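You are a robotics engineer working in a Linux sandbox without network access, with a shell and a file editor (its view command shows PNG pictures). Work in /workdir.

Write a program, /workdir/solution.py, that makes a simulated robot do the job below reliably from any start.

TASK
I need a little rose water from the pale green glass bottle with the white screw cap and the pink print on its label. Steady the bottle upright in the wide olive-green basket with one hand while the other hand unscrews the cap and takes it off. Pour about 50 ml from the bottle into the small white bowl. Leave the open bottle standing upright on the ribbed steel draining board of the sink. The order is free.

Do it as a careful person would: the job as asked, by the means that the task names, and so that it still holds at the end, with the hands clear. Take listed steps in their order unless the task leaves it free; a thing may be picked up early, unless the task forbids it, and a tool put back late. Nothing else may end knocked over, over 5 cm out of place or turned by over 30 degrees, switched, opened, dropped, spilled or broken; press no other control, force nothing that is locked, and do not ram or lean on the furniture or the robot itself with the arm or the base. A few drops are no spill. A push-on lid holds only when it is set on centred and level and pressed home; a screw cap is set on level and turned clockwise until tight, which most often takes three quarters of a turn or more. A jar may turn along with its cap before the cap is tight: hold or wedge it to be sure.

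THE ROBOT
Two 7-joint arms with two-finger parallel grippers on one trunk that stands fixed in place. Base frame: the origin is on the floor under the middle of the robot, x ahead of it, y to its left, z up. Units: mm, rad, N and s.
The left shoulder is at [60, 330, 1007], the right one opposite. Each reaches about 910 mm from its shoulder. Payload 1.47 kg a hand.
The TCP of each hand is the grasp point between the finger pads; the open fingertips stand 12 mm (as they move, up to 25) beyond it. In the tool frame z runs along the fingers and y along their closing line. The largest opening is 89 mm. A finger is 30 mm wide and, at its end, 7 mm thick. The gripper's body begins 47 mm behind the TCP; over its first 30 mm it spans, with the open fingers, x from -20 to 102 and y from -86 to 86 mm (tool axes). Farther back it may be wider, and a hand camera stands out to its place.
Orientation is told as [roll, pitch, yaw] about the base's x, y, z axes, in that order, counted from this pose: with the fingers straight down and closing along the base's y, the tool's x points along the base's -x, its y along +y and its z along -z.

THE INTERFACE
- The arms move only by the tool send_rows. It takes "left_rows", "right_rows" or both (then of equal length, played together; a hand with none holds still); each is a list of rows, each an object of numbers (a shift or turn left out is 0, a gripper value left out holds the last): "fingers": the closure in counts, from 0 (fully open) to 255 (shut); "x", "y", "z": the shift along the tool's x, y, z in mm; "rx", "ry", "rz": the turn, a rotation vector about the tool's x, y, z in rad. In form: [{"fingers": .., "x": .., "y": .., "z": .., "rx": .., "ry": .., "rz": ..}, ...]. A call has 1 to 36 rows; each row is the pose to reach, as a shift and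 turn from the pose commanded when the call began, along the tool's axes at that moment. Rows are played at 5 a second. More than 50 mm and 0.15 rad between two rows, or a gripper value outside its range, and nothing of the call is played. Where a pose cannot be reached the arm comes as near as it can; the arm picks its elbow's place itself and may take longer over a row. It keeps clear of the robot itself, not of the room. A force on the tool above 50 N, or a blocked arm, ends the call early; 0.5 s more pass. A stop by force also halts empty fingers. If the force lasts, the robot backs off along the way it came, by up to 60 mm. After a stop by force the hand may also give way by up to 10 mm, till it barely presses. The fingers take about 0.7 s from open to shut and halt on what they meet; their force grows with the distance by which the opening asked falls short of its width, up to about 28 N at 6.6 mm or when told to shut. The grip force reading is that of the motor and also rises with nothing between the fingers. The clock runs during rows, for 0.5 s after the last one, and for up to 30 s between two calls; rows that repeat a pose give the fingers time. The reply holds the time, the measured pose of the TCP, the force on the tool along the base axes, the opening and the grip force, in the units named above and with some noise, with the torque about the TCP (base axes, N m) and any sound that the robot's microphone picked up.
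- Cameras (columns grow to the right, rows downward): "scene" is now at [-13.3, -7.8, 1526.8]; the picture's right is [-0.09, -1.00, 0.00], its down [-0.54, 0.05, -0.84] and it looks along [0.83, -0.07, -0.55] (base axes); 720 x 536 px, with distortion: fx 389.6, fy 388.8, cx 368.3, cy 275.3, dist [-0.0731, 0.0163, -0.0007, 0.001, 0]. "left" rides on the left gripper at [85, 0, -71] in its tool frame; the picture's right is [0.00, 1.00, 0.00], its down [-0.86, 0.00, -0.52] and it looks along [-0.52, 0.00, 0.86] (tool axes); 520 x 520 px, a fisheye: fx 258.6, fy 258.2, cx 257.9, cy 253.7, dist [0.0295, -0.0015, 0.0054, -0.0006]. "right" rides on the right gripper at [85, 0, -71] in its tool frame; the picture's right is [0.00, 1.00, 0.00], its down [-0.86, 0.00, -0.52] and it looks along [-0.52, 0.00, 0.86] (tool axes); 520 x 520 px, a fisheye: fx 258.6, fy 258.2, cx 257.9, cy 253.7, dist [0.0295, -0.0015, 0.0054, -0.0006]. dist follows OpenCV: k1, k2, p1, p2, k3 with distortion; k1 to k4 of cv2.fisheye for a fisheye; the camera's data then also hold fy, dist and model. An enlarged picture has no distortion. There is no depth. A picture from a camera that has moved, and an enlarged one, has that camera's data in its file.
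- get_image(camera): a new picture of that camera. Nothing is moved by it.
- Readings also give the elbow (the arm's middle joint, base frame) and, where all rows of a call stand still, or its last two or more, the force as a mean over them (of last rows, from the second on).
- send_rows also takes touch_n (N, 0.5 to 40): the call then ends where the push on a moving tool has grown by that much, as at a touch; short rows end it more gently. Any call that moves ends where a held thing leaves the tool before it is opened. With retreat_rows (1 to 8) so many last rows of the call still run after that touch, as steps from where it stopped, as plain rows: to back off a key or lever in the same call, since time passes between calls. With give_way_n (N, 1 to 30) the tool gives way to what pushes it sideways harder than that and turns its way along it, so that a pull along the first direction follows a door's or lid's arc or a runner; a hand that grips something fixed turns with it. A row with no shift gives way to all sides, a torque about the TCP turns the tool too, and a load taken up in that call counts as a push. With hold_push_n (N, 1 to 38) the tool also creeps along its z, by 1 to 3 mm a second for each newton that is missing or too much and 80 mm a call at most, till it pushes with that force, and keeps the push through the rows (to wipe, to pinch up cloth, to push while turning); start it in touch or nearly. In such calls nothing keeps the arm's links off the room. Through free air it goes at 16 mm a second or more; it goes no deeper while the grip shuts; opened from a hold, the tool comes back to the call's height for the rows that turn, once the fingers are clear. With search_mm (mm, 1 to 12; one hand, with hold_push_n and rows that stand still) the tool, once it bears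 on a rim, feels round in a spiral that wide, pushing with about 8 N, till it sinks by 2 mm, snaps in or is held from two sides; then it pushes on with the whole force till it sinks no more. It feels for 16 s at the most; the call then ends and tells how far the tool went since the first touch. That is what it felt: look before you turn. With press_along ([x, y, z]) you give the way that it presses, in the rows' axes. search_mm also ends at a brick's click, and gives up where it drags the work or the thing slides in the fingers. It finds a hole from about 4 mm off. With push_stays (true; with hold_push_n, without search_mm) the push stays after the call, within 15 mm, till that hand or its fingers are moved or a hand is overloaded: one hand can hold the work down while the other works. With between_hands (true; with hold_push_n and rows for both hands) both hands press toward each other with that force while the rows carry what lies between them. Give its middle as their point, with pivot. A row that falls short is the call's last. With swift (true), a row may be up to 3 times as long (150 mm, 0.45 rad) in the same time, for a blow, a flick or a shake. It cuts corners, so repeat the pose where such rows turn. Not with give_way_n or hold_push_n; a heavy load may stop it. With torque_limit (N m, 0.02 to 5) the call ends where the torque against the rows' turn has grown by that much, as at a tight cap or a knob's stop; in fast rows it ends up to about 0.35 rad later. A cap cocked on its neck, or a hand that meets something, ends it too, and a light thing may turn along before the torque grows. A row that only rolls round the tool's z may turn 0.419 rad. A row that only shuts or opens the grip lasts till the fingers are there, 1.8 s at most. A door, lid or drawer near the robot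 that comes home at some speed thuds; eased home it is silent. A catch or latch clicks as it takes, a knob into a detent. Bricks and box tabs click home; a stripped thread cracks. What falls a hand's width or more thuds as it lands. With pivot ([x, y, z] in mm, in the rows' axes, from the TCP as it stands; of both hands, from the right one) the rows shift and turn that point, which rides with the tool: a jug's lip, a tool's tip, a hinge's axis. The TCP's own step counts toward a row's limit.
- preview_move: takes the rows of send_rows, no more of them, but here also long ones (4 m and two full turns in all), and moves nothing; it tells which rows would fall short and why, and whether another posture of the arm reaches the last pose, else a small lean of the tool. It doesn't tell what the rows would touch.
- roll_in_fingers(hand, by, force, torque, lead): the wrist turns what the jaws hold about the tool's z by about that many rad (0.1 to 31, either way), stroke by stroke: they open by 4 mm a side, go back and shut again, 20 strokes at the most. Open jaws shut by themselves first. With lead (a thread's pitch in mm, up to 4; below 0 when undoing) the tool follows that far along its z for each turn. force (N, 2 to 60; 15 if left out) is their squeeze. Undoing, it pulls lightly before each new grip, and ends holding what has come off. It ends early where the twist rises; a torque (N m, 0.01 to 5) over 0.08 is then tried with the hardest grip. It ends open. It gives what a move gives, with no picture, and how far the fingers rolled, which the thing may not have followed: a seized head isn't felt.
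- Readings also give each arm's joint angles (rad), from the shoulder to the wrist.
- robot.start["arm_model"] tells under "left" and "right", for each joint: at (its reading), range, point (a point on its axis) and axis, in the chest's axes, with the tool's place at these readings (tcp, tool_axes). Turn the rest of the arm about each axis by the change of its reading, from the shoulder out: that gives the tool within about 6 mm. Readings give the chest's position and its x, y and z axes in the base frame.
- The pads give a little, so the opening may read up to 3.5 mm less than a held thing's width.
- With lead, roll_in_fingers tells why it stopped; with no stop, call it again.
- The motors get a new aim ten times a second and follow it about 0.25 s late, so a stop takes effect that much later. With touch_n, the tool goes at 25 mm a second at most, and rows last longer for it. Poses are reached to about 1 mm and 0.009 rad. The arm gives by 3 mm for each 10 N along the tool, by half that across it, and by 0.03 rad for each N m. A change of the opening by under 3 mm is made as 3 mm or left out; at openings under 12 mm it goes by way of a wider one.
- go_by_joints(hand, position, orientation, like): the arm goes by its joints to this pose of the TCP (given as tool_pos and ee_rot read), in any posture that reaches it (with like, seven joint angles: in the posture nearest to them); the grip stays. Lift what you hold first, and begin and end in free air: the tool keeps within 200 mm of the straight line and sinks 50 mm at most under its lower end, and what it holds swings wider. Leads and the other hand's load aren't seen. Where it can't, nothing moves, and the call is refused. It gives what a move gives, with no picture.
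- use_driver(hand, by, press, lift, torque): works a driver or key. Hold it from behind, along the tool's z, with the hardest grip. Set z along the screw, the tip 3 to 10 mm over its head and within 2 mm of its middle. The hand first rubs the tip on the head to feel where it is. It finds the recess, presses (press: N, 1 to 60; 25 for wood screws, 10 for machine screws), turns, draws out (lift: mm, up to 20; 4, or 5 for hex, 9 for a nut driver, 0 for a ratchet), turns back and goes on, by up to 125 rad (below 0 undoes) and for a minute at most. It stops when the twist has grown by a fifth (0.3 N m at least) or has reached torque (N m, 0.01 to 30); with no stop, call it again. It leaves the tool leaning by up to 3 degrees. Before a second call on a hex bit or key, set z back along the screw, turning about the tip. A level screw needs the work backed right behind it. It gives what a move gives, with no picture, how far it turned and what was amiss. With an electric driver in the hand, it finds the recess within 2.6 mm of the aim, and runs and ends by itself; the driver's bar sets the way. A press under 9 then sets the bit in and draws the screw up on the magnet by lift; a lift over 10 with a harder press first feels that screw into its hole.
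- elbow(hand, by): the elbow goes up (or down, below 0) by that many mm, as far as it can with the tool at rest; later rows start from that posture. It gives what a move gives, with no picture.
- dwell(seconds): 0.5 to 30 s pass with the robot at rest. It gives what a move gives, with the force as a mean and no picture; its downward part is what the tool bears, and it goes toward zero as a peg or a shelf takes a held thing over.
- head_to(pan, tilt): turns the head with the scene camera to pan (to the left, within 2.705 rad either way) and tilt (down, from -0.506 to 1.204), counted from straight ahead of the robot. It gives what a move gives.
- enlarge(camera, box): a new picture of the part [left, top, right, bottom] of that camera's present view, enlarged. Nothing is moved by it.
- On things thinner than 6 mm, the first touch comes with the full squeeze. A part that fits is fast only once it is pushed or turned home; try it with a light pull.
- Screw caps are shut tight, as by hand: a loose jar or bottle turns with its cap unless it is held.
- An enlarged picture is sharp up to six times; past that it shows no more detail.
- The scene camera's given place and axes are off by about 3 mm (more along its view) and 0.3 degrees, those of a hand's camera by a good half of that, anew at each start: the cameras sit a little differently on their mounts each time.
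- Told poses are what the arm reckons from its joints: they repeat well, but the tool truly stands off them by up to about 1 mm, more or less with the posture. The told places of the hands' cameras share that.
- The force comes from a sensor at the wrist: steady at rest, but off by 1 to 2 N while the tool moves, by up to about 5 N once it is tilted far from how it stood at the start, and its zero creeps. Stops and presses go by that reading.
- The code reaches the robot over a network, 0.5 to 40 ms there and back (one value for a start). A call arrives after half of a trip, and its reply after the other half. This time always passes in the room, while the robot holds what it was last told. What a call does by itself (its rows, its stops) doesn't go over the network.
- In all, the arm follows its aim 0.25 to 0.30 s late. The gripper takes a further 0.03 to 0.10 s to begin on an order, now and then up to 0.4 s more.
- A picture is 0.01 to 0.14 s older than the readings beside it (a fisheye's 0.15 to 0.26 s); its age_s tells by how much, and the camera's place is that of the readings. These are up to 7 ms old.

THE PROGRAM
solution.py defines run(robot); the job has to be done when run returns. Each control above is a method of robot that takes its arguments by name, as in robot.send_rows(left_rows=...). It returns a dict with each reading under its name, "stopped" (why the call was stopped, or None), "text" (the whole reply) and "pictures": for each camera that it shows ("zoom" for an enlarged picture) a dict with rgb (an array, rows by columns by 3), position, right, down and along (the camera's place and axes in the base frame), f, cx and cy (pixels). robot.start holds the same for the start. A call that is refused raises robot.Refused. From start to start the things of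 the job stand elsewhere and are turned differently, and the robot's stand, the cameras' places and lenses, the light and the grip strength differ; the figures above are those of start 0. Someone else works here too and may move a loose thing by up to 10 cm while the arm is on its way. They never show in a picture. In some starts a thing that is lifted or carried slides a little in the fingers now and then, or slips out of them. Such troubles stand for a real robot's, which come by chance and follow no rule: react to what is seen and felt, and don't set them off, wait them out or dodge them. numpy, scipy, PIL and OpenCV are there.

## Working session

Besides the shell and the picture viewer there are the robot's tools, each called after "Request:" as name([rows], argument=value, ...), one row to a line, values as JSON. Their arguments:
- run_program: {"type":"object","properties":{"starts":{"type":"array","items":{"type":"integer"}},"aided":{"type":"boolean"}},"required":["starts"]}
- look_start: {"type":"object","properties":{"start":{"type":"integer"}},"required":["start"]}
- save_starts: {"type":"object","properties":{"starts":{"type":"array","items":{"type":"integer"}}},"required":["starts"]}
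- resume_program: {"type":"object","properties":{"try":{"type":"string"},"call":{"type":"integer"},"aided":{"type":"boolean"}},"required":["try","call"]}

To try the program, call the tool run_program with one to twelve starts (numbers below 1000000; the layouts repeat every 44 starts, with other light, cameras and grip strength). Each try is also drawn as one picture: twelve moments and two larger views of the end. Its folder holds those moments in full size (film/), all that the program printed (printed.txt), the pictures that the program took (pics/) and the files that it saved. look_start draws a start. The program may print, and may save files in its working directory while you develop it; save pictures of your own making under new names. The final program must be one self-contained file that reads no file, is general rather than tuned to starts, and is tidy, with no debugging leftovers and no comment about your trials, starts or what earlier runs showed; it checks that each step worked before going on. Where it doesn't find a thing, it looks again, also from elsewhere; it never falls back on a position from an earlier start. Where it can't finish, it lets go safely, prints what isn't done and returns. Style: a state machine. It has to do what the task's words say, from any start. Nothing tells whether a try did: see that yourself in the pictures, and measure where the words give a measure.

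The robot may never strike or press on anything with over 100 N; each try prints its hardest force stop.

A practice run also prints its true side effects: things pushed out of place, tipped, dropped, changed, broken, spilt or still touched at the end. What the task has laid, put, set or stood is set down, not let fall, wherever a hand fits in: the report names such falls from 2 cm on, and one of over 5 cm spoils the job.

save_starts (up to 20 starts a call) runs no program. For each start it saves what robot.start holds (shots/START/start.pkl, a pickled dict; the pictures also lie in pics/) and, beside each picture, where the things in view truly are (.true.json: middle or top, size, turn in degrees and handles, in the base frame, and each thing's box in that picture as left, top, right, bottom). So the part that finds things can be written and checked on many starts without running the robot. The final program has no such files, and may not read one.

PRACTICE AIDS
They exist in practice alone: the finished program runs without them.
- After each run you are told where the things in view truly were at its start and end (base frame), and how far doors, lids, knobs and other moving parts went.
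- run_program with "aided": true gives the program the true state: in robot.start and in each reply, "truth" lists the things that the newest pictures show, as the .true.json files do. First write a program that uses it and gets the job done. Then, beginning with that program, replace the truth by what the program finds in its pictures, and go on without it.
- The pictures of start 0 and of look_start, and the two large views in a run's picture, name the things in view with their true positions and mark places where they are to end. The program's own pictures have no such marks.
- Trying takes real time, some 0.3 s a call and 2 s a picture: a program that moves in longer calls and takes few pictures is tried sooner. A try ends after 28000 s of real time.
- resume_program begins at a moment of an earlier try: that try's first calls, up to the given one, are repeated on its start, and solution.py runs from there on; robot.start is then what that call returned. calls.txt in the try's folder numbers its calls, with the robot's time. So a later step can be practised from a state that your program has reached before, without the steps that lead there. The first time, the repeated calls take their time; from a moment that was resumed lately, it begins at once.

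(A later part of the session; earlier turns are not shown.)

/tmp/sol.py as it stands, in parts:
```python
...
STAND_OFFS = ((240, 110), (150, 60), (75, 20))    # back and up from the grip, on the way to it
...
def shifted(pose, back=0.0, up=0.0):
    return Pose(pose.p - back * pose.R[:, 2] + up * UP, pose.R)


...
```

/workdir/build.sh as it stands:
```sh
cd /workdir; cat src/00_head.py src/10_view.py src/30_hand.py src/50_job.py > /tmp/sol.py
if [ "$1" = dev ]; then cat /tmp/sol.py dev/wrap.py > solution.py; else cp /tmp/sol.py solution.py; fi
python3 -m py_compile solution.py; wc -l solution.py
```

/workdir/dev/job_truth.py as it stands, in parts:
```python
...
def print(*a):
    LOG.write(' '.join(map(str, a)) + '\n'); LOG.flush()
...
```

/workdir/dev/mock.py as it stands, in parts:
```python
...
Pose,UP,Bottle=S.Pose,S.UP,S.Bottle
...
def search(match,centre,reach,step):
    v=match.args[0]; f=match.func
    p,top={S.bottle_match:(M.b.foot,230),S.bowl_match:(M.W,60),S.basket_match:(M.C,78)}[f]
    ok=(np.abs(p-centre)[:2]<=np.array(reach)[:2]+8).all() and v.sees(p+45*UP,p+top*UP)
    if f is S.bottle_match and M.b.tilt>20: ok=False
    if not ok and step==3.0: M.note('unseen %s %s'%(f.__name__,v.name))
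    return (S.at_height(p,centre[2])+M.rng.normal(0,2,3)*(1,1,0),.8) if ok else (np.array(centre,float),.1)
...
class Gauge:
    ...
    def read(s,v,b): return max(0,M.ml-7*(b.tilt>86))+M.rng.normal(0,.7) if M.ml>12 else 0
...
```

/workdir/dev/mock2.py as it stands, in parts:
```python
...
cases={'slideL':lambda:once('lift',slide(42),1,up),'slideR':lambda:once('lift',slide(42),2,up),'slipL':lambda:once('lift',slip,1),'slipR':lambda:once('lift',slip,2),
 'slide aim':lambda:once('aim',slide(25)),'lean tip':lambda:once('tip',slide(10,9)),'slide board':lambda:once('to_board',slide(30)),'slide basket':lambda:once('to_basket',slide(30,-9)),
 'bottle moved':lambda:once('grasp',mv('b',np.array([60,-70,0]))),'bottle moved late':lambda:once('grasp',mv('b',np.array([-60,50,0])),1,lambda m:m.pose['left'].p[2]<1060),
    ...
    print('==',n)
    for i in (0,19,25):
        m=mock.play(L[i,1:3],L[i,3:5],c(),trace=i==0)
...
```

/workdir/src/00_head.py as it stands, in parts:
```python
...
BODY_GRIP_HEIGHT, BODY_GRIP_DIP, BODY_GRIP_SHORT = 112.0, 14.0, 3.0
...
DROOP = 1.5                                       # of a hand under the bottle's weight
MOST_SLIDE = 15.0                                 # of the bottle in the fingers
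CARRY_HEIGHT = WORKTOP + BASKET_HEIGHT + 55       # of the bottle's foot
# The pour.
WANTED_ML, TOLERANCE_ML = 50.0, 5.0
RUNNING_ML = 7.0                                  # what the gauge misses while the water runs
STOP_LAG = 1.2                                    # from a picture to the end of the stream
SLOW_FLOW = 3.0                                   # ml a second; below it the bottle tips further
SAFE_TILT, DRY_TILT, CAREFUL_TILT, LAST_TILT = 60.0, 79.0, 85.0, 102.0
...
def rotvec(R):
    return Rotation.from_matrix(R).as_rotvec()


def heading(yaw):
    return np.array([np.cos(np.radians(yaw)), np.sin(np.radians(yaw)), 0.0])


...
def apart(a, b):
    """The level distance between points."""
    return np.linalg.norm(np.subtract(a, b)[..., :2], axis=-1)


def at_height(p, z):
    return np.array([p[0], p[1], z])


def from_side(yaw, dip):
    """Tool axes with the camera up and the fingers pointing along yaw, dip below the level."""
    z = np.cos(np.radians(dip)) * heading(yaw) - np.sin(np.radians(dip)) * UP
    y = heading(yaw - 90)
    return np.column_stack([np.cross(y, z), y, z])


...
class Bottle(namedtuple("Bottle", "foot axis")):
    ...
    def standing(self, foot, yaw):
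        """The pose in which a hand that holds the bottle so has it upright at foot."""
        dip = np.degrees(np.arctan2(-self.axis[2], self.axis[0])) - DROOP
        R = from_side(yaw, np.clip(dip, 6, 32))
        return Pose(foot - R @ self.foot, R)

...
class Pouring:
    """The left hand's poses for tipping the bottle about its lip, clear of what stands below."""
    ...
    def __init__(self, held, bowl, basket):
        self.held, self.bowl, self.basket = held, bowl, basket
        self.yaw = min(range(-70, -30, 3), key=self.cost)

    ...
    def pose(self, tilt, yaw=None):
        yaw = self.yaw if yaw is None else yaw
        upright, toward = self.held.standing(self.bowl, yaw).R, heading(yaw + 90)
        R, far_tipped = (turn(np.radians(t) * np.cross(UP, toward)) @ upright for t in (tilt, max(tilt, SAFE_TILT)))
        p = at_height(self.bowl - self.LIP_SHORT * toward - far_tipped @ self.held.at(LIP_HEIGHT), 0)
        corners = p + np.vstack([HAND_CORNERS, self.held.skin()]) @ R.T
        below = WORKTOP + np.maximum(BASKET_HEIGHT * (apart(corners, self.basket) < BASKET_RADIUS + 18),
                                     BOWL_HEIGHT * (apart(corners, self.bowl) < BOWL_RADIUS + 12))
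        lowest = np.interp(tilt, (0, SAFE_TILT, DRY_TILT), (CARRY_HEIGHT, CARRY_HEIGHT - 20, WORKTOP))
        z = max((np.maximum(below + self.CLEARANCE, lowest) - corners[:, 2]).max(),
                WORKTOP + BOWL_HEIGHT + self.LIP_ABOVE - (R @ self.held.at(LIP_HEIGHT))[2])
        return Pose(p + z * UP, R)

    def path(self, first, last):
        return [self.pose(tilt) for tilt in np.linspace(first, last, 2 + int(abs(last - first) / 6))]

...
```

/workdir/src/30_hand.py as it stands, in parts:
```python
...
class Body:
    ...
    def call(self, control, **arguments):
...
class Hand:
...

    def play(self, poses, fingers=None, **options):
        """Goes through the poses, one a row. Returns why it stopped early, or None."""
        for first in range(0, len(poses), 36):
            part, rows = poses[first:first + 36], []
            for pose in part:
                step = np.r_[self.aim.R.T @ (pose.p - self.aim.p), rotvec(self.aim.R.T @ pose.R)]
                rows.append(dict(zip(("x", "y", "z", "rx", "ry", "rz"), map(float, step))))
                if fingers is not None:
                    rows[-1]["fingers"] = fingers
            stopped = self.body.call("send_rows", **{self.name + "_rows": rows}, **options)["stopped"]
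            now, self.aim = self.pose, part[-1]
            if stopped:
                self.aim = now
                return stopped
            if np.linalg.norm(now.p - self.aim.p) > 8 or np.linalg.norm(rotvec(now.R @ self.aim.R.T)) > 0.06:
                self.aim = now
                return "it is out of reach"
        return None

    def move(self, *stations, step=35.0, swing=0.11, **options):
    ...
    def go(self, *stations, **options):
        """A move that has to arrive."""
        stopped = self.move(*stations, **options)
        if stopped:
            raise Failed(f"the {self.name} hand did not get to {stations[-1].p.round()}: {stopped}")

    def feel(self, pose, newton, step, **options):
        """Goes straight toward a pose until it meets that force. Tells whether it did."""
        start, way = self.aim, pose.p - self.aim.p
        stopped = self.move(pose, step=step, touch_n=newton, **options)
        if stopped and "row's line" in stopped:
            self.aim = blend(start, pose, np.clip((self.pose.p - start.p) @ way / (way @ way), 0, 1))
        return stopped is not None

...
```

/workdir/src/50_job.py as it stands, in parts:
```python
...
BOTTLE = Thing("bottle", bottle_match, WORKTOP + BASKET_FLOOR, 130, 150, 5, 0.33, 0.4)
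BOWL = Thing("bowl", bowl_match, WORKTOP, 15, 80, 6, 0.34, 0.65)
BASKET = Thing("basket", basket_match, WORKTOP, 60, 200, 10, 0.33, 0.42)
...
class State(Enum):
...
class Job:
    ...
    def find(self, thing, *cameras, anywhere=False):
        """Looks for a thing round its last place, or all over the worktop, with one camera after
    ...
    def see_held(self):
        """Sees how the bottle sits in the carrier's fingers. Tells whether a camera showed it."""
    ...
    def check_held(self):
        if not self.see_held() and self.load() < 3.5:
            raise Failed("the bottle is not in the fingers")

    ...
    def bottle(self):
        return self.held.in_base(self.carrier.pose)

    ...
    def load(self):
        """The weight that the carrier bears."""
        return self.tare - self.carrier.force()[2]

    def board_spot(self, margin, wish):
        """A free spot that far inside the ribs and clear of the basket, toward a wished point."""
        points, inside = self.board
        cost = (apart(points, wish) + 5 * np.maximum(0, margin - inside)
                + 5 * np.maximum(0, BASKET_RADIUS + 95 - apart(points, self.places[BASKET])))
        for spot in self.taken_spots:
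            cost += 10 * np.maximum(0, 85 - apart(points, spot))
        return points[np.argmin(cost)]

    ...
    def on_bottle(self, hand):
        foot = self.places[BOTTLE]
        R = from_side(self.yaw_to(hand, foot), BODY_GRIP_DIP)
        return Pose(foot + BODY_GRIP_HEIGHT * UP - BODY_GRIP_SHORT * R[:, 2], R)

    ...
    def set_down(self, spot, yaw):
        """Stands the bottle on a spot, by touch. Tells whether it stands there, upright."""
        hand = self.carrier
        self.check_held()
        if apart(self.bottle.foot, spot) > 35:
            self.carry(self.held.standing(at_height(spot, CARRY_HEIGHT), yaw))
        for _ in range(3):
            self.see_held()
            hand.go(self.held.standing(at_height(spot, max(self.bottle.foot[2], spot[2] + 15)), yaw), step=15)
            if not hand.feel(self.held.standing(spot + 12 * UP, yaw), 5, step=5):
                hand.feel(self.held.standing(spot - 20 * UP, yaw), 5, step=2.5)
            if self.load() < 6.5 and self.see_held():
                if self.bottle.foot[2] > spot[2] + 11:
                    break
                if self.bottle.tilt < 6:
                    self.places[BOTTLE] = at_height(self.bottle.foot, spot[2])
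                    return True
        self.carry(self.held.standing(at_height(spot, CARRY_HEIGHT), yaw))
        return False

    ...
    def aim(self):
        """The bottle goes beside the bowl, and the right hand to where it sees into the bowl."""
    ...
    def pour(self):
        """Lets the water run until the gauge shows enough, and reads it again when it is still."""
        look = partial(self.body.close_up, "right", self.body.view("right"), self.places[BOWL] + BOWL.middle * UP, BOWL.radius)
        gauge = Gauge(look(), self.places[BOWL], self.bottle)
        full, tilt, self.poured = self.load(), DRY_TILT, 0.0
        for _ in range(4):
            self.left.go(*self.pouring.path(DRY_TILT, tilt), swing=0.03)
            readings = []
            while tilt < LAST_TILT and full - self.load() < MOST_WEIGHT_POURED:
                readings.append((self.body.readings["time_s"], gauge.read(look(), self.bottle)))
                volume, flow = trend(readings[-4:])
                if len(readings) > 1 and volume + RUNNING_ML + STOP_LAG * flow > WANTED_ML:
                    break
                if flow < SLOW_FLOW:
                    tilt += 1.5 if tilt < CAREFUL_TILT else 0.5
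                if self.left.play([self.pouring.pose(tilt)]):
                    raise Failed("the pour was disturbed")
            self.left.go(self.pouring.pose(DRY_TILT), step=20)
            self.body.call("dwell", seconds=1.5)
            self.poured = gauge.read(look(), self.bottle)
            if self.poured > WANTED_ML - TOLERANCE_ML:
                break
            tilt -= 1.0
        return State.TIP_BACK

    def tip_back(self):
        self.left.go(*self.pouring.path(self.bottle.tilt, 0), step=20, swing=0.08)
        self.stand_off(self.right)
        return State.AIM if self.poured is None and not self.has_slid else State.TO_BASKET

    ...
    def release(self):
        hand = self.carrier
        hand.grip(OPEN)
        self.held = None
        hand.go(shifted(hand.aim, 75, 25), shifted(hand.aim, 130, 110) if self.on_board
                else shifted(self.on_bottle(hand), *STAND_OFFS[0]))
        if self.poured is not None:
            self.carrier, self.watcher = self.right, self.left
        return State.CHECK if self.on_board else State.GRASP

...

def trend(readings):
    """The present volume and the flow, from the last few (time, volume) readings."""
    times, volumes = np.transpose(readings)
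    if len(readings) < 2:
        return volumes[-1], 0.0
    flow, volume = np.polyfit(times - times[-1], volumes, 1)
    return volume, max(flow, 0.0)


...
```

View /workdir/runs/020_start16/film.png

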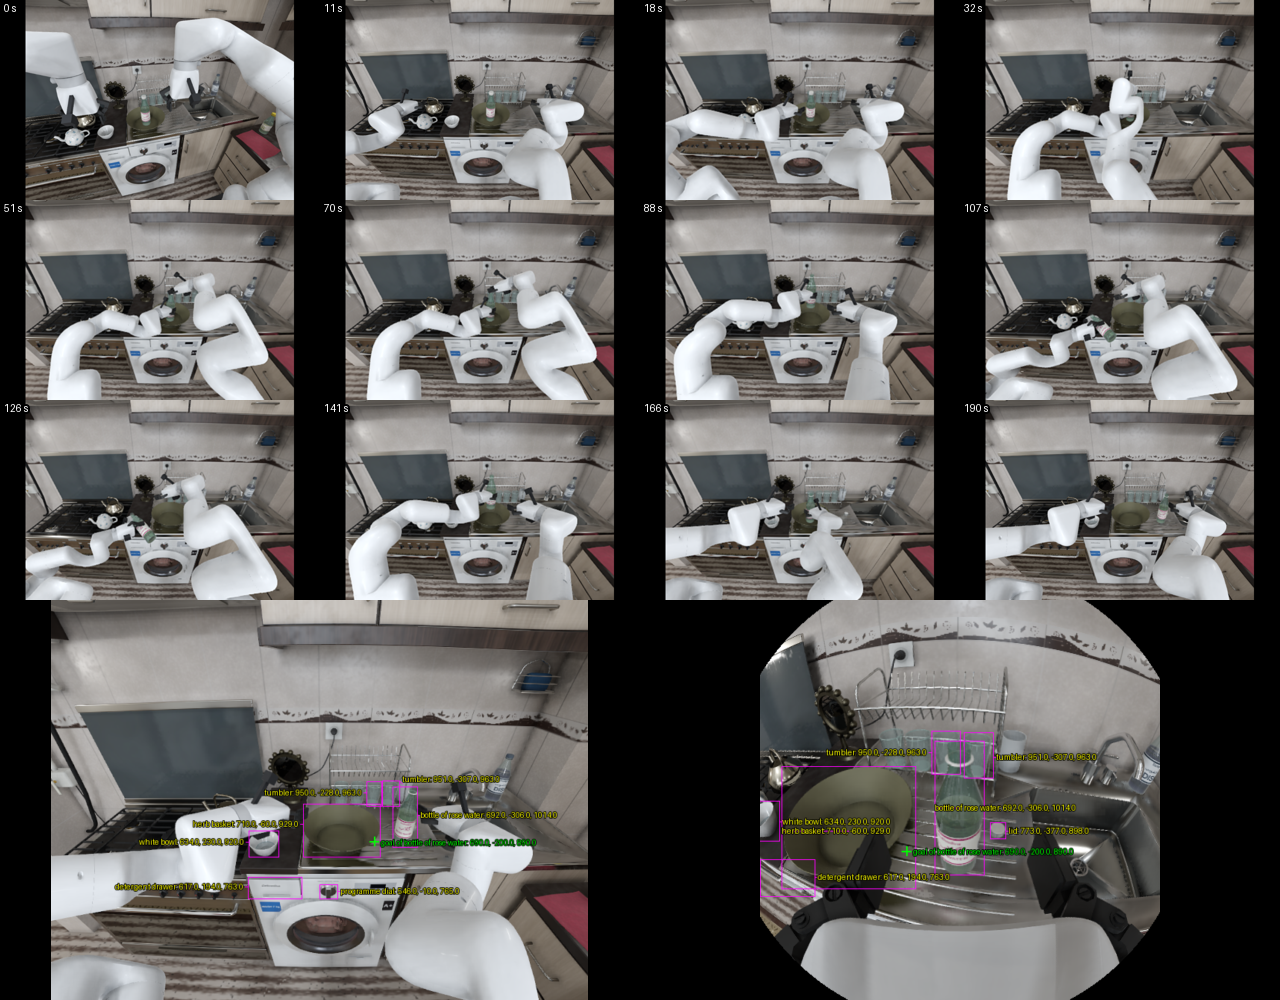

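```bash
cd /workdir; python3 - <<'EOF'
def sub(f,a,b,n=1):
    s=open(f).read(); assert s.count(a)==n,(f,a,s.count(a)); open(f,'w').write(s.replace(a,b))
h='src/00_head.py'; j='src/50_job.py'; k='src/30_hand.py'
sub(h,"upright, toward = self.held.standing(self.bowl, yaw).R, heading(yaw + 90)","upright, toward = from_side(yaw, BODY_GRIP_DIP - DROOP), heading(yaw + 90)")
sub(h,"range(-70, -30, 3)","range(-70, -15, 3)")
sub(h,"MOST_SLIDE = 15.0 ","MOST_SLIDE = 20.0 ")
sub(h,"""RUNNING_ML = 7.0                                  # what the gauge misses while the water runs
STOP_LAG = 1.2                                    # from a picture to the end of the stream
""","""RUN_ON_ML, TOP_UP_RUN_ON_ML = 12.0, 1.0           # what still arrives after the last reading
""")
sub(h,"WANTED_ML, TOLERANCE_ML = 50.0, 5.0","WANTED_ML, TOLERANCE_ML = 50.0, 6.0")
sub(k,"""            now, self.aim = self.pose, part[-1]
            if stopped:
                self.aim = now
                return stopped
            if np.linalg.norm(now.p - self.aim.p) > 8 or np.linalg.norm(rotvec(now.R @ self.aim.R.T)) > 0.06:
                self.aim = now
                return "it is out of reach"
        return None
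""","""            self.aim = part[-1]
            if not stopped and not self.has_arrived():
                self.body.call("dwell", seconds=0.5)
            if stopped or not self.has_arrived():
                self.aim = self.pose
                return stopped or "it is out of reach"
        return None
""")
sub(k,"""    def play(self""","""    def has_arrived(self):
        now = self.pose
        return np.linalg.norm(now.p - self.aim.p) < 8 and np.linalg.norm(rotvec(now.R @ self.aim.R.T)) < 0.07

    def play(self""")
sub(j,"""            if not hand.feel(self.held.standing(spot + 12 * UP, yaw), 5, step=5):
                hand.feel(self.held.standing(spot - 20 * UP, yaw), 5, step=2.5)
            if self.load() < 6.5 and self.see_held():
                if self.bottle.foot[2] > spot[2] + 11:
                    break
                if self.bottle.tilt < 6:
                    self.places[BOTTLE] = at_height(self.bottle.foot, spot[2])
                    return True
""","""            touched = (hand.feel(self.held.standing(spot + 12 * UP, yaw), 5, step=5)
                       or hand.feel(self.held.standing(spot - 12 * UP, yaw), 5, step=2.5))
            self.see_held()
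            if touched and self.bottle.foot[2] > spot[2] + 11:
                break
            if (touched or self.load() < 3.5) and self.bottle.tilt < 6:
                self.places[BOTTLE] = at_height(self.bottle.foot, spot[2])
                return True
""")
sub(j,"""        for _ in range(3):
            self.see_held()
            hand.go(self""","""            self.check_held()
        for _ in range(3):
            hand.go(self""")
sub(j,"""            self.check_held()
            if self.has_slid:
                return State.TIP_BACK
            self.pouring.held = self.held
        if not self.find(BOWL, "right") or apart(self.places[BOWL], self.pouring.bowl) > 25:
            return State.TIP_BACK
        self.pouring.bowl = self.places[BOWL]
""","""            self.check_held()
            if self.has_slid or not self.find(BOWL, "right") or apart(self.places[BOWL], self.pouring.bowl) > 25:
                return State.TIP_BACK
            self.pouring = Pouring(self.held, self.places[BOWL], self.places[BASKET])
""")
sub(j,"""        for _ in range(4):
            self.left.go(*self.pouring.path(DRY""","""        for run_on in (RUN_ON_ML, *[TOP_UP_RUN_ON_ML] * 3):
            self.left.go(*self.pouring.path(DRY""")
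sub(j,"""                volume, flow = trend(readings[-4:])
                if len(readings) > 1 and volume + RUNNING_ML + STOP_LAG * flow > WANTED_ML:
                    break
                if flow < SLOW_FLOW:
""","""                if len(readings) > 1 and readings[-1][1] + run_on > WANTED_ML:
                    break
                if flow(readings[-4:]) < SLOW_FLOW:
""")
sub(j,'''def trend(readings):
    """The present volume and the flow, from the last few (time, volume) readings."""
    times, volumes = np.transpose(readings)
    if len(readings) < 2:
        return volumes[-1], 0.0
    flow, volume = np.polyfit(times - times[-1], volumes, 1)
    return volume, max(flow, 0.0)
''','''def flow(readings):
    """The ml a second that (time, volume) readings show."""
    times, volumes = np.transpose(readings)
    return np.polyfit(times - times[-1], volumes, 1)[0] if len(readings) > 1 else 0.0
''')
sub(j,"""        self.left.go(*self.pouring.path(self.bottle.tilt, 0), step=20, swing=0.08)
        self.stand_off""","""        self.left.go(*self.pouring.path(min(self.bottle.tilt, DRY_TILT) - 6, 0), step=20, swing=0.08)
        self.stand_off""")
sub(j,"cost = (apart(points, wish) + 5 * np.maximum(0, margin - inside)","cost = (apart(points, wish) + 20 * np.maximum(0, margin - inside)")
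EOF
sh build.sh dev; sed -i "s/'lean tip':/'lean aim':lambda:once('aim',slide(9,-10)),'lean2 aim':lambda:once('aim',slide(9,10)),'lean tip':/; s/for i in (0,19,25)/for i in (0,19,25,28)/" dev/mock2.py; python3 dev/mock.py | grep -v '{} \[\]\|held unseen'; python3 dev/mock2.py lean slide | grep -v '{} \[\]\|held unseen'
```

```text
974 solution.py
    survey grasp unscrew lay_cap lift aim tip pour tip_back to_basket release grasp lift to_board release check
{'q2l': (0.39, 'grasp', 9), '-jumpl': (-0.28, 'release', 22), 'liml': (0.34, 'pour', 19), 'sparel': (21.55, 'tip', 28), 'hands': (13.7, 'unscrew', 29), 'topl': (1.13, 'to_basket', 3), '-gripoff': (-2.04, 'grasp', 6), 'q2r': (0.65, 'lift', 9), '-jumpr': (-0.27, 'unscrew', 29), 'limr': (0.32, 'to_board', 6), 'sparer': (12.45, 'unscrew', 25), 'elbowy': (366.18, 'unscrew', 25), 'topr': (2.48, 'lay_cap', 25), 'bottler': (45.75, 'tip_back', 10), 'overrim': (16.7, 'pour', 6), 'overbowl': (27.12, 'pour', 23), '-lipoff': (-13.31, 'pour', 12), 'bottlel': (189.31, 'lift', 9)}
== slideL
    survey grasp unscrew lay_cap lift to_basket release grasp lift aim tip pour tip_back to_basket release grasp lift to_board release check
== slideR
    survey grasp unscrew lay_cap lift aim tip pour tip_back to_basket release grasp lift to_basket release grasp lift to_board release check
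== slide aim
    survey grasp unscrew lay_cap lift aim tip tip_back to_basket release grasp lift aim tip pour tip_back to_basket release grasp lift to_board release check
== lean aim
    survey grasp unscrew lay_cap lift aim tip pour tip_back to_basket release grasp lift to_board release check
    BAD {'topl': (-0.51, 'to_basket')}
    BAD {'topl': (-0.5, 'to_basket')}
    BAD {'topl': (-0.5, 'to_basket')}
    BAD {'topl': (-0.49, 'to_basket')}
== lean2 aim
    survey grasp unscrew lay_cap lift aim tip pour tip_back to_basket release grasp lift to_board release check
== lean tip
    survey grasp unscrew lay_cap lift aim tip pour tip_back to_basket release grasp lift to_board release check
== slide board
    survey grasp unscrew lay_cap lift aim tip pour tip_back to_basket release grasp lift to_board release check
== slide basket
    survey grasp unscrew lay_cap lift aim tip pour tip_back to_basket release grasp lift to_board release check
```

```bash
cd /workdir; python3 - <<'EOF'
def sub(f,a,b,n=1):
    s=open(f).read(); assert s.count(a)==n,(f,a,s.count(a)); open(f,'w').write(s.replace(a,b))
j='src/50_job.py'
sub(j,"self.pouring.path(min(self.bottle.tilt, DRY_TILT) - 6, 0), step","self.pouring.path(self.bottle.tilt, 0)[1:], step")
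sub(j,"""        hand.go(shifted(hand.aim, 75, 25), shifted(hand.aim, 130, 110) if self.on_board
                else shifted(self.on_bottle(hand), *STAND_OFFS[0]))
""","""        away = shifted(hand.aim, 130, 110) if self.on_board else shifted(self.on_bottle(hand), *STAND_OFFS[0])
        hand.go(shifted(hand.aim, 5, 15), shifted(hand.aim, 75, 30), away)
""")
EOF
sh build.sh dev; python3 dev/mock.py | grep -v '{} \[\]\|held unseen' | cut -c1-200; grep -h ' find ' runs/020*/log.txt | python3 -c "
import sys,re,collections,numpy as np
D=collections.defaultdict(list)
for l in sys.stdin:
    m=re.search(r'find (\w+) \d+_(\S+) .* q (\S+) err \[(\S+), (\S+)\]',l)
    if m: D[m[1],m[2]].append((float(m[3]),np.hypot(float(m[4]),float(m[5]))))
for k,v in sorted(D.items()):
    v=np.array(v); print(k,len(v),'q min %.2f med %.2f'%(v[:,0].min(),np.median(v[:,0])),'err max %.0f med %.0f'%(v[:,1].max(),np.median(v[:,1])))
"; grep -h ' held ' runs/020*/log.txt | python3 -c "
import sys,re,collections,numpy as np
D=collections.defaultdict(list)
for l in sys.stdin:
    m=re.search(r'held \d+_(\S+) .* q (\S+) .*err \(\[(\S+), (\S+), (\S+)\]',l)
    if m: D[m[1]].append((float(m[2]),np.linalg.norm([float(m[i]) for i in (3,4,5)])))
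for k,v in sorted(D.items()):
    v=np.array(v); print(k,len(v),'q min %.2f med %.2f'%(v[:,0].min(),np.median(v[:,0])),'err max %.0f med %.0f'%(v[:,1].max(),np.median(v[:,1])))
"
```

```text
974 solution.py
    survey grasp unscrew lay_cap lift aim tip pour tip_back to_basket release grasp lift to_board release check
{'q2l': (0.39, 'grasp', 9), '-jumpl': (-0.28, 'release', 27), 'liml': (0.34, 'pour', 19), 'sparel': (21.55, 'tip', 28), 'hands': (13.7, 'unscrew', 29), 'topl': (1.13, 'to_basket', 3), '-gripoff': (-2.
('basket', 'lift_left') 10 q min 0.54 med 0.59 err max 7 med 3
('basket', 'lift_left_z') 10 q min 0.55 med 0.63 err max 6 med 4
('basket', 'lift_right') 12 q min 0.54 med 0.58 err max 7 med 3
('basket', 'lift_right_z') 12 q min 0.48 med 0.64 err max 10 med 5
('basket', 'survey_scene') 10 q min 0.51 med 0.56 err max 14 med 4
('basket', 'survey_scene_z') 10 q min 0.66 med 0.70 err max 11 med 6
('basket', 'to_basket_left') 1 q min 0.57 med 0.57 err max 3 med 3
('basket', 'to_basket_left_z') 1 q min 0.64 med 0.64 err max 4 med 4
('basket', 'to_basket_right') 12 q min 0.55 med 0.64 err max 6 med 3
('basket', 'to_basket_right_z') 12 q min 0.54 med 0.69 err max 9 med 4
('bottle', 'check_right') 10 q min 0.35 med 0.40 err max 5 med 2
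('bottle', 'check_right_z') 10 q min 0.43 med 0.53 err max 4 med 2
('bottle', 'grasp_left') 60 q min 0.38 med 0.52 err max 6 med 2
('bottle', 'grasp_left_z') 30 q min 0.53 med 0.66 err max 6 med 2
('bottle', 'grasp_right') 48 q min 0.36 med 0.49 err max 7 med 2
('bottle', 'grasp_right_z') 24 q min 0.54 med 0.64 err max 6 med 3
('bottle', 'survey_scene') 12 q min 0.31 med 0.35 err max 16 med 4
('bottle', 'survey_scene_z') 12 q min 0.81 med 0.83 err max 14 med 4
('bowl', 'aim_right') 11 q min 0.21 med 0.44 err max 6 med 3
('bowl', 'aim_right_z') 11 q min 0.56 med 0.79 err max 7 med 2
('bowl', 'survey_scene') 12 q min 0.40 med 0.46 err max 22 med 4
('bowl', 'survey_scene_z') 12 q min 0.87 med 0.95 err max 16 med 5
('bowl', 'tip_right') 10 q min 0.27 med 0.39 err max 6 med 2
('bowl', 'tip_right_z') 10 q min 0.56 med 0.64 err max 8 med 3
aim_right_z 3 q min 0.49 med 0.50 err max 4 med 3
lift_left_z 11 q min 0.51 med 0.56 err max 7 med 2
lift_right_z 14 q min 0.46 med 0.54 err max 8 med 3
tip_right 8 q min 0.52 med 0.58 err max 9 med 2
tip_right_z 13 q min 0.25 med 0.40 err max 7 med 3
to_basket_left_z 3 q min 0.48 med 0.58 err max 2 med 2
to_basket_right_z 39 q min 0.33 med 0.52 err max 11 med 3
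to_board_left_z 39 q min 0.48 med 0.58 err max 10 med 2
unscrew_right_z 12 q min 0.43 med 0.53 err max 10 med 3
```

Request:
run_program(starts=[8,25,62,64,65,66,67,70,73,74,75,44], aided=true)

```text
start 8: the program ran to its end; ended at 231 s after 204 calls; force stops 0; side effects: none; picture: runs/021_start8/film.png
truly, at the start (base frame, mm): bottle of rose water middle [760.0, -60.0, 1018.0], turned -90.0 degrees; white bowl middle [917.0, 244.0, 920.0], turned -174.0 degrees; draining board top [740.0, -200.0, 890.0], turned -90.0 degrees
truly, at the end (base frame, mm): bottle of rose water middle [716.0, -311.0, 1014.0], turned -102.0 degrees; white bowl middle [917.0, 244.0, 920.0], turned -174.0 degrees; draining board top [740.0, -200.0, 890.0], turned -90.0 degrees; lid middle [805.0, -378.0, 898.0], turned 145.0 degrees; herb basket middle [760.0, -60.0, 929.0], turned -90.0 degrees; washer start key middle [600.0, -240.0, 755.0], slid to -0.0 (shut 0.0, open 3.0); programme dial middle [596.0, -10.0, 765.0], turned to 0.0 degrees (shut 0.0, open 120.0); washer power key middle [600.0, -140.0, 755.0], slid to -0.0 (shut 0.0, open 3.0); detergent drawer middle [667.0, 194.0, 763.0], slid to 0.0 (shut 0.0, open 160.0)
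truly, parts that move: detergent drawer slides from 0 (shut) to 160 (open) mm: 0 at the start, 0 to 0 on the way, 0 at the end; minute timer turns from 0 (shut) to 300 (open) degrees: 0 at the start, 0 to 0 on the way, 0 at the end; back right burner knob turns from 0 (shut) to 160 (open) degrees: 0 at the start, 0 to 0 on the way, 0 at the end; washer start key slides from 0 (shut) to 3 (open) mm: -0 at the start, -0 to -0 on the way, -0 at the end; washer power key slides from 0 (shut) to 3 (open) mm: -0 at the start, -0 to -0 on the way, -0 at the end; programme dial turns from 0 (shut) to 120 (open) degrees: 0 at the start, 0 to 0 on the way, 0 at the end
The cap is off.
The bowl holds about 53 ml.
The bottle stands on the draining board.

start 25: the program ran to its end; ended at 119 s after 74 calls; force stops 0; side effects: none; picture: runs/021_start25/film.png
truly, at the start (base frame, mm): bottle of rose water middle [810.0, -10.0, 1018.0], turned -90.0 degrees; white bowl middle [707.0, 311.0, 920.0], turned -59.0 degrees; draining board top [790.0, -150.0, 890.0], turned -90.0 degrees
truly, at the end (base frame, mm): bottle of rose water middle [812.0, -8.0, 1018.0], turned -86.0 degrees; white bowl middle [707.0, 311.0, 920.0], turned -59.0 degrees; draining board top [790.0, -150.0, 890.0], turned -90.0 degrees; herb basket middle [810.0, -10.0, 929.0], turned -90.0 degrees; programme dial middle [646.0, 40.0, 765.0], turned to 0.0 degrees (shut 0.0, open 120.0); lid middle [859.0, -326.0, 898.0], turned 163.0 degrees; washer power key middle [650.0, -90.0, 755.0], slid to -0.0 (shut 0.0, open 3.0); washer start key middle [650.0, -190.0, 755.0], slid to -0.0 (shut 0.0, open 3.0); detergent drawer middle [717.0, 244.0, 763.0], slid to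 0.0 (shut 0.0, open 160.0)
truly, parts that move: detergent drawer slides from 0 (shut) to 160 (open) mm: 0 at the start, 0 to 0 on the way, 0 at the end; minute timer turns from 0 (shut) to 300 (open) degrees: 0 at the start, 0 to 0 on the way, 0 at the end; washer start key slides from 0 (shut) to 3 (open) mm: -0 at the start, -0 to -0 on the way, -0 at the end; programme dial turns from 0 (shut) to 120 (open) degrees: 0 at the start, 0 to 0 on the way, 0 at the end; washer power key slides from 0 (shut) to 3 (open) mm: -0 at the start, -0 to -0 on the way, -0 at the end
Stopped at the step 'aim': the left hand did not get to [ 608.  219. 1135.]: it is out of reach.
The cap is off.
NOT DONE: pouring about 50 ml into the bowl.
NOT DONE: standing the bottle on the draining board.

start 62: the program ran to its end; ended at 114 s after 70 calls; force stops 0; side effects: none; picture: runs/021_start62/film.png
truly, at the start (base frame, mm): bottle of rose water middle [810.0, -60.0, 1018.0], turned -90.0 degrees; white bowl middle [716.0, 218.0, 920.0], turned -78.0 degrees; draining board top [790.0, -200.0, 890.0], turned -90.0 degrees
truly, at the end (base frame, mm): bottle of rose water middle [812.0, -59.0, 1018.0], turned -85.0 degrees; white bowl middle [716.0, 218.0, 920.0], turned -78.0 degrees; draining board top [790.0, -200.0, 890.0], turned -90.0 degrees; herb basket middle [810.0, -60.0, 929.0], turned -90.0 degrees; programme dial middle [646.0, -10.0, 765.0], turned to 0.0 degrees (shut 0.0, open 120.0); lid middle [853.0, -373.0, 898.0], turned 142.0 degrees; washer power key middle [650.0, -140.0, 755.0], slid to -0.0 (shut 0.0, open 3.0); washer start key middle [650.0, -240.0, 755.0], slid to -0.0 (shut 0.0, open 3.0); detergent drawer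 middle [717.0, 194.0, 763.0], slid to 0.0 (shut 0.0, open 160.0)
truly, parts that move: detergent drawer slides from 0 (shut) to 160 (open) mm: 0 at the start, 0 to 0 on the way, 0 at the end; minute timer turns from 0 (shut) to 300 (open) degrees: 0 at the start, 0 to 0 on the way, 0 at the end; washer start key slides from 0 (shut) to 3 (open) mm: -0 at the start, -0 to -0 on the way, -0 at the end; back right burner knob turns from 0 (shut) to 160 (open) degrees: 0 at the start, 0 to 0 on the way, 0 at the end; programme dial turns from 0 (shut) to 120 (open) degrees: 0 at the start, 0 to 0 on the way, 0 at the end; washer power key slides from 0 (shut) to 3 (open) mm: -0 at the start, -0 to -0 on the way, -0 at the end
Stopped at the step 'aim': the left hand did not get to [ 621.  129. 1138.]: it is out of reach.
The cap is off.
NOT DONE: pouring about 50 ml into the bowl.
NOT DONE: standing the bottle on the draining board.

start 64: the program ran to its end; ended at 200 s after 181 calls; force stops 0; side effects: none; picture: runs/021_start64/film.png
truly, at the start (base frame, mm): bottle of rose water middle [760.0, -110.0, 1018.0], turned -90.0 degrees; white bowl middle [866.0, 138.0, 920.0], turned 50.0 degrees; draining board top [740.0, -250.0, 890.0], turned -90.0 degrees
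truly, at the end (base frame, mm): bottle of rose water middle [716.0, -350.0, 1014.0], turned -95.0 degrees; white bowl middle [866.0, 138.0, 920.0], turned 50.0 degrees; draining board top [740.0, -250.0, 890.0], turned -90.0 degrees; lid middle [804.0, -418.0, 898.0], turned 142.0 degrees; herb basket middle [760.0, -110.0, 929.0], turned -90.0 degrees; washer start key middle [600.0, -290.0, 755.0], slid to -0.0 (shut 0.0, open 3.0); programme dial middle [596.0, -60.0, 765.0], turned to 0.0 degrees (shut 0.0, open 120.0); detergent drawer middle [667.0, 144.0, 763.0], slid to 0.0 (shut 0.0, open 160.0); washer power key middle [600.0, -190.0, 755.0], slid to -0.0 (shut 0.0, open 3.0)
truly, parts that move: back right burner knob turns from 0 (shut) to 160 (open) degrees: 0 at the start, 0 to 0 on the way, 0 at the end; front right burner knob turns from 0 (shut) to 160 (open) degrees: 0 at the start, 0 to 0 on the way, 0 at the end; minute timer turns from 0 (shut) to 300 (open) degrees: 0 at the start, 0 to 0 on the way, 0 at the end; washer start key slides from 0 (shut) to 3 (open) mm: -0 at the start, -0 to -0 on the way, -0 at the end; washer power key slides from 0 (shut) to 3 (open) mm: -0 at the start, -0 to -0 on the way, -0 at the end; programme dial turns from 0 (shut) to 120 (open) degrees: 0 at the start, 0 to 0 on the way, 0 at the end; detergent drawer slides from 0 (shut) to 160 (open) mm: 0 at the start, 0 to 0 on the way, 0 at the end
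The cap is off.
The bowl holds about 46 ml.
The bottle stands on the draining board.

start 65: the program ran to its end; ended at 177 s after 162 calls; force stops 0; side effects: none; picture: runs/021_start65/film.png
truly, at the start (base frame, mm): bottle of rose water middle [760.0, -60.0, 1018.0], turned -90.0 degrees; white bowl middle [683.0, 204.0, 920.0], turned -155.0 degrees; draining board top [740.0, -200.0, 890.0], turned -90.0 degrees
truly, at the end (base frame, mm): bottle of rose water middle [713.0, -301.0, 1014.0], turned -108.0 degrees; white bowl middle [683.0, 204.0, 920.0], turned -155.0 degrees; draining board top [740.0, -200.0, 890.0], turned -90.0 degrees; lid middle [799.0, -377.0, 898.0], turned 143.0 degrees; herb basket middle [760.0, -60.0, 929.0], turned -90.0 degrees; washer start key middle [600.0, -240.0, 755.0], slid to -0.0 (shut 0.0, open 3.0); programme dial middle [596.0, -10.0, 765.0], turned to 0.0 degrees (shut 0.0, open 120.0); washer power key middle [600.0, -140.0, 755.0], slid to -0.0 (shut 0.0, open 3.0); detergent drawer middle [667.0, 194.0, 763.0], slid to 0.0 (shut 0.0, open 160.0)
truly, parts that move: detergent drawer slides from 0 (shut) to 160 (open) mm: 0 at the start, 0 to 0 on the way, 0 at the end; minute timer turns from 0 (shut) to 300 (open) degrees: 0 at the start, 0 to 0 on the way, 0 at the end; back right burner knob turns from 0 (shut) to 160 (open) degrees: 0 at the start, 0 to 0 on the way, 0 at the end; washer power key slides from 0 (shut) to 3 (open) mm: -0 at the start, -0 to -0 on the way, -0 at the end; washer start key slides from 0 (shut) to 3 (open) mm: -0 at the start, -0 to -0 on the way, -0 at the end; programme dial turns from 0 (shut) to 120 (open) degrees: 0 at the start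, 0 to 0 on the way, 0 at the end
The cap is off.
The bowl holds about 47 ml.
The bottle stands on the draining board.

start 66: the program ran to its end; ended at 186 s after 180 calls; force stops 0; side effects: none; picture: runs/021_start66/film.png
truly, at the start (base frame, mm): bottle of rose water middle [710.0, -60.0, 1018.0], turned -90.0 degrees; white bowl middle [647.0, 183.0, 920.0], turned 58.0 degrees; draining board top [690.0, -200.0, 890.0], turned -90.0 degrees; lid middle [710.0, -60.0, 1137.0], turned -90.0 degrees
truly, at the end (base frame, mm): bottle of rose water middle [688.0, -306.0, 1014.0], turned -110.0 degrees; white bowl middle [647.0, 183.0, 920.0], turned 58.0 degrees; draining board top [690.0, -200.0, 890.0], turned -90.0 degrees; lid middle [773.0, -377.0, 898.0], turned 143.0 degrees; herb basket middle [710.0, -60.0, 929.0], turned -90.0 degrees; washer start key middle [550.0, -240.0, 755.0], slid to -0.0 (shut 0.0, open 3.0); programme dial middle [546.0, -10.0, 765.0], turned to 0.0 degrees (shut 0.0, open 120.0); washer power key middle [550.0, -140.0, 755.0], slid to -0.0 (shut 0.0, open 3.0); tumbler middle [951.0, -307.0, 963.0], turned -26.0 degrees; detergent drawer middle [617.0, 194.0, 763.0], slid to 0.0 (shut 0.0, open 160.0); tumbler middle [950.0, -228.0, 963.0], turned -132.0 degrees
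truly, parts that move: detergent drawer slides from 0 (shut) to 160 (open) mm: 0 at the start, 0 to 0 on the way, 0 at the end; minute timer turns from 0 (shut) to 300 (open) degrees: 0 at the start, 0 to 0 on the way, 0 at the end; back right burner knob turns from 0 (shut) to 160 (open) degrees: 0 at the start, 0 to 0 on the way, 0 at the end; washer start key slides from 0 (shut) to 3 (open) mm: -0 at the start, -0 to -0 on the way, -0 at the end; washer power key slides from 0 (shut) to 3 (open) mm: -0 at the start, -0 to -0 on the way, -0 at the end; programme dial turns from 0 (shut) to 120 (open) degrees: 0 at the start, 0 to 0 on the way, 0 at the end
The cap is off.
The bowl holds about 51 ml.
The bottle stands on the draining board.

start 67: the program ran to its end; ended at 111 s after 69 calls; force stops 0; side effects: none; picture: runs/021_start67/film.png
truly, at the start (base frame, mm): bottle of rose water middle [810.0, -60.0, 1018.0], turned -90.0 degrees; white bowl middle [739.0, 247.0, 920.0], turned -85.0 degrees; draining board top [790.0, -200.0, 890.0], turned -90.0 degrees
truly, at the end (base frame, mm): bottle of rose water middle [813.0, -57.0, 1018.0], turned -89.0 degrees; white bowl middle [739.0, 247.0, 920.0], turned -85.0 degrees; draining board top [790.0, -200.0, 890.0], turned -90.0 degrees; herb basket middle [810.0, -60.0, 929.0], turned -90.0 degrees; lid middle [846.0, -370.0, 898.0], turned 145.0 degrees; programme dial middle [646.0, -10.0, 765.0], turned to 0.0 degrees (shut 0.0, open 120.0); washer power key middle [650.0, -140.0, 755.0], slid to -0.0 (shut 0.0, open 3.0); detergent drawer middle [717.0, 194.0, 763.0], slid to 0.0 (shut 0.0, open 160.0)
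truly, parts that move: detergent drawer slides from 0 (shut) to 160 (open) mm: 0 at the start, 0 to 0 on the way, 0 at the end; minute timer turns from 0 (shut) to 300 (open) degrees: 0 at the start, 0 to 0 on the way, 0 at the end; programme dial turns from 0 (shut) to 120 (open) degrees: 0 at the start, 0 to 0 on the way, 0 at the end; washer power key slides from 0 (shut) to 3 (open) mm: -0 at the start, -0 to -0 on the way, -0 at the end; sink tap lever turns from 0 (shut) to 35 (open) degrees: -0 at the start, -0 to -0 on the way, -0 at the end
Stopped at the step 'aim': the left hand did not get to [ 653.  156. 1133.]: it is out of reach.
The cap is off.
NOT DONE: pouring about 50 ml into the bowl.
NOT DONE: standing the bottle on the draining board.

start 70: the program ran to its end; ended at 179 s after 164 calls; force stops 0; side effects: none; picture: runs/021_start70/film.png
truly, at the start (base frame, mm): bottle of rose water middle [760.0, -10.0, 1018.0], turned -90.0 degrees; white bowl middle [798.0, 224.0, 920.0], turned 60.0 degrees; draining board top [740.0, -150.0, 890.0], turned -90.0 degrees; lid middle [760.0, -10.0, 1137.0], turned -90.0 degrees
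truly, at the end (base frame, mm): bottle of rose water middle [718.0, -268.0, 1014.0], turned -112.0 degrees; white bowl middle [798.0, 224.0, 920.0], turned 60.0 degrees; draining board top [740.0, -150.0, 890.0], turned -90.0 degrees; lid middle [806.0, -337.0, 898.0], turned 141.0 degrees; herb basket middle [760.0, -10.0, 929.0], turned -90.0 degrees; washer start key middle [600.0, -190.0, 755.0], slid to -0.0 (shut 0.0, open 3.0); programme dial middle [596.0, 40.0, 765.0], turned to 0.0 degrees (shut 0.0, open 120.0); washer power key middle [600.0, -90.0, 755.0], slid to -0.0 (shut 0.0, open 3.0); detergent drawer middle [667.0, 244.0, 763.0], slid to 0.0 (shut 0.0, open 160.0)
truly, parts that move: detergent drawer slides from 0 (shut) to 160 (open) mm: 0 at the start, 0 to 0 on the way, 0 at the end; minute timer turns from 0 (shut) to 300 (open) degrees: 0 at the start, 0 to 0 on the way, 0 at the end; washer start key slides from 0 (shut) to 3 (open) mm: -0 at the start, -0 to -0 on the way, -0 at the end; programme dial turns from 0 (shut) to 120 (open) degrees: 0 at the start, 0 to 0 on the way, 0 at the end; washer power key slides from 0 (shut) to 3 (open) mm: -0 at the start, -0 to -0 on the way, -0 at the end
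The cap is off.
The bowl holds about 51 ml.
The bottle stands on the draining board.

start 73: the program ran to its end; ended at 183 s after 163 calls; force stops 0; side effects: none; picture: runs/021_start73/film.png
truly, at the start (base frame, mm): bottle of rose water middle [810.0, -60.0, 1018.0], turned -90.0 degrees; white bowl middle [916.0, 240.0, 920.0], turned 43.0 degrees; draining board top [790.0, -200.0, 890.0], turned -90.0 degrees
truly, at the end (base frame, mm): bottle of rose water middle [765.0, -298.0, 1014.0], turned -95.0 degrees; white bowl middle [916.0, 240.0, 920.0], turned 43.0 degrees; draining board top [790.0, -200.0, 890.0], turned -90.0 degrees; lid middle [846.0, -369.0, 898.0], turned 143.0 degrees; herb basket middle [810.0, -60.0, 929.0], turned -90.0 degrees; washer start key middle [650.0, -240.0, 755.0], slid to -0.0 (shut 0.0, open 3.0); programme dial middle [646.0, -10.0, 765.0], turned to 0.0 degrees (shut 0.0, open 120.0); washer power key middle [650.0, -140.0, 755.0], slid to -0.0 (shut 0.0, open 3.0); detergent drawer middle [717.0, 194.0, 763.0], slid to 0.0 (shut 0.0, open 160.0)
truly, parts that move: detergent drawer slides from 0 (shut) to 160 (open) mm: 0 at the start, 0 to 0 on the way, 0 at the end; minute timer turns from 0 (shut) to 300 (open) degrees: 0 at the start, 0 to 0 on the way, 0 at the end; back right burner knob turns from 0 (shut) to 160 (open) degrees: 0 at the start, 0 to 0 on the way, 0 at the end; programme dial turns from 0 (shut) to 120 (open) degrees: 0 at the start, 0 to 0 on the way, 0 at the end; washer power key slides from 0 (shut) to 3 (open) mm: -0 at the start, -0 to -0 on the way, -0 at the end; sink tap lever turns from 0 (shut) to 35 (open) degrees: -0 at the start, -0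 to -0 on the way, -0 at the end; washer start key slides from 0 (shut) to 3 (open) mm: -0 at the start, -0 to -0 on the way, -0 at the end
The cap is off.
The bowl holds about 52 ml.
The bottle stands on the draining board.

start 74: the program ran to its end; ended at 184 s after 166 calls; force stops 0; side effects: none; picture: runs/021_start74/film.png
truly, at the start (base frame, mm): bottle of rose water middle [760.0, -110.0, 1018.0], turned -90.0 degrees; white bowl middle [826.0, 155.0, 920.0], turned 108.0 degrees; draining board top [740.0, -250.0, 890.0], turned -90.0 degrees
truly, at the end (base frame, mm): bottle of rose water middle [697.0, -347.0, 1014.0], turned -105.0 degrees; white bowl middle [826.0, 155.0, 920.0], turned 108.0 degrees; draining board top [740.0, -250.0, 890.0], turned -90.0 degrees; lid middle [782.0, -413.0, 898.0], turned 149.0 degrees; herb basket middle [760.0, -110.0, 929.0], turned -90.0 degrees; washer start key middle [600.0, -290.0, 755.0], slid to -0.0 (shut 0.0, open 3.0); programme dial middle [596.0, -60.0, 765.0], turned to 0.0 degrees (shut 0.0, open 120.0); washer power key middle [600.0, -190.0, 755.0], slid to -0.0 (shut 0.0, open 3.0); detergent drawer middle [667.0, 144.0, 763.0], slid to 0.0 (shut 0.0, open 160.0)
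truly, parts that move: back right burner knob turns from 0 (shut) to 160 (open) degrees: 0 at the start, 0 to 0 on the way, 0 at the end; front right burner knob turns from 0 (shut) to 160 (open) degrees: 0 at the start, 0 to 0 on the way, 0 at the end; minute timer turns from 0 (shut) to 300 (open) degrees: 0 at the start, 0 to 0 on the way, 0 at the end; washer power key slides from 0 (shut) to 3 (open) mm: -0 at the start, -0 to -0 on the way, -0 at the end; programme dial turns from 0 (shut) to 120 (open) degrees: 0 at the start, 0 to 0 on the way, 0 at the end; detergent drawer slides from 0 (shut) to 160 (open) mm: 0 at the start, 0 to 0 on the way, 0 at the end; washer start key slides from 0 (shut) to 3 (open) mm: -0 at the start, -0 to -0 on the way, -0 at the end
The cap is off.
The bowl holds about 49 ml.
The bottle stands on the draining board.

start 75: the program ran to its end; ended at 204 s after 177 calls; force stops 0; side effects: none; picture: runs/021_start75/film.png
truly, at the start (base frame, mm): bottle of rose water middle [760.0, -110.0, 1018.0], turned -90.0 degrees; white bowl middle [757.0, 192.0, 920.0], turned 158.0 degrees; draining board top [740.0, -250.0, 890.0], turned -90.0 degrees; lid middle [760.0, -110.0, 1137.0], turned -90.0 degrees
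truly, at the end (base frame, mm): bottle of rose water middle [731.0, -351.0, 1014.0], turned -103.0 degrees; white bowl middle [757.0, 192.0, 920.0], turned 158.0 degrees; draining board top [740.0, -250.0, 890.0], turned -90.0 degrees; lid middle [815.0, -423.0, 898.0], turned 143.0 degrees; herb basket middle [760.0, -110.0, 929.0], turned -90.0 degrees; programme dial middle [596.0, -60.0, 765.0], turned to 0.0 degrees (shut 0.0, open 120.0); washer power key middle [600.0, -190.0, 755.0], slid to -0.0 (shut 0.0, open 3.0); detergent drawer middle [667.0, 144.0, 763.0], slid to 0.0 (shut 0.0, open 160.0); tumbler middle [1001.0, -357.0, 963.0], turned -26.0 degrees
truly, parts that move: back right burner knob turns from 0 (shut) to 160 (open) degrees: 0 at the start, 0 to 0 on the way, 0 at the end; front right burner knob turns from 0 (shut) to 160 (open) degrees: 0 at the start, 0 to 0 on the way, 0 at the end; minute timer turns from 0 (shut) to 300 (open) degrees: 0 at the start, 0 to 0 on the way, 0 at the end; washer power key slides from 0 (shut) to 3 (open) mm: -0 at the start, -0 to -0 on the way, -0 at the end; programme dial turns from 0 (shut) to 120 (open) degrees: 0 at the start, 0 to 0 on the way, 0 at the end; detergent drawer slides from 0 (shut) to 160 (open) mm: 0 at the start, 0 to 0 on the way, 0 at the end; sink tap lever turns from 0 (shut) to 35 (open) degrees: -0 at the start, -0 to -0 on the way, -0 at the end; washer start key slides from 0 (shut) to 3 (open) mm: -0 at the start, -0 to -0 on the way, -0 at the end
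The cap is off.
The bowl holds about 57 ml.
The bottle stands on the draining board.

start 44: the program ran to its end; ended at 188 s after 166 calls; force stops 0; side effects: none; picture: runs/021_start44/film.png
truly, at the start (base frame, mm): bottle of rose water middle [760.0, -60.0, 1018.0], turned -90.0 degrees; white bowl middle [727.0, 260.0, 920.0], turned 134.0 degrees; draining board top [740.0, -200.0, 890.0], turned -90.0 degrees
truly, at the end (base frame, mm): bottle of rose water middle [729.0, -304.0, 1014.0], turned -110.0 degrees; white bowl middle [727.0, 260.0, 920.0], turned 134.0 degrees; draining board top [740.0, -200.0, 890.0], turned -90.0 degrees; lid middle [809.0, -374.0, 898.0], turned 142.0 degrees; herb basket middle [760.0, -60.0, 929.0], turned -90.0 degrees; washer start key middle [600.0, -240.0, 755.0], slid to -0.0 (shut 0.0, open 3.0); programme dial middle [596.0, -10.0, 765.0], turned to 0.0 degrees (shut 0.0, open 120.0); washer power key middle [600.0, -140.0, 755.0], slid to -0.0 (shut 0.0, open 3.0); detergent drawer middle [667.0, 194.0, 763.0], slid to 0.0 (shut 0.0, open 160.0); tumbler middle [1001.0, -307.0, 963.0], turned -26.0 degrees
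truly, parts that move: detergent drawer slides from 0 (shut) to 160 (open) mm: 0 at the start, 0 to 0 on the way, 0 at the end; minute timer turns from 0 (shut) to 300 (open) degrees: 0 at the start, 0 to 0 on the way, 0 at the end; back right burner knob turns from 0 (shut) to 160 (open) degrees: 0 at the start, 0 to 0 on the way, 0 at the end; washer start key slides from 0 (shut) to 3 (open) mm: -0 at the start, -0 to -0 on the way, -0 at the end; washer power key slides from 0 (shut) to 3 (open) mm: -0 at the start, -0 to -0 on the way, -0 at the end; programme dial turns from 0 (shut) to 120 (open) degrees: 0 at the start, 0 to 0 on the way, 0 at the end; sink tap lever turns from 0 (shut) to 35 (open) degrees: -0 at the start, -0 to -0 on the way, -0 at the end
The cap is off.
The bowl holds about 47 ml.
The bottle stands on the draining board.
```

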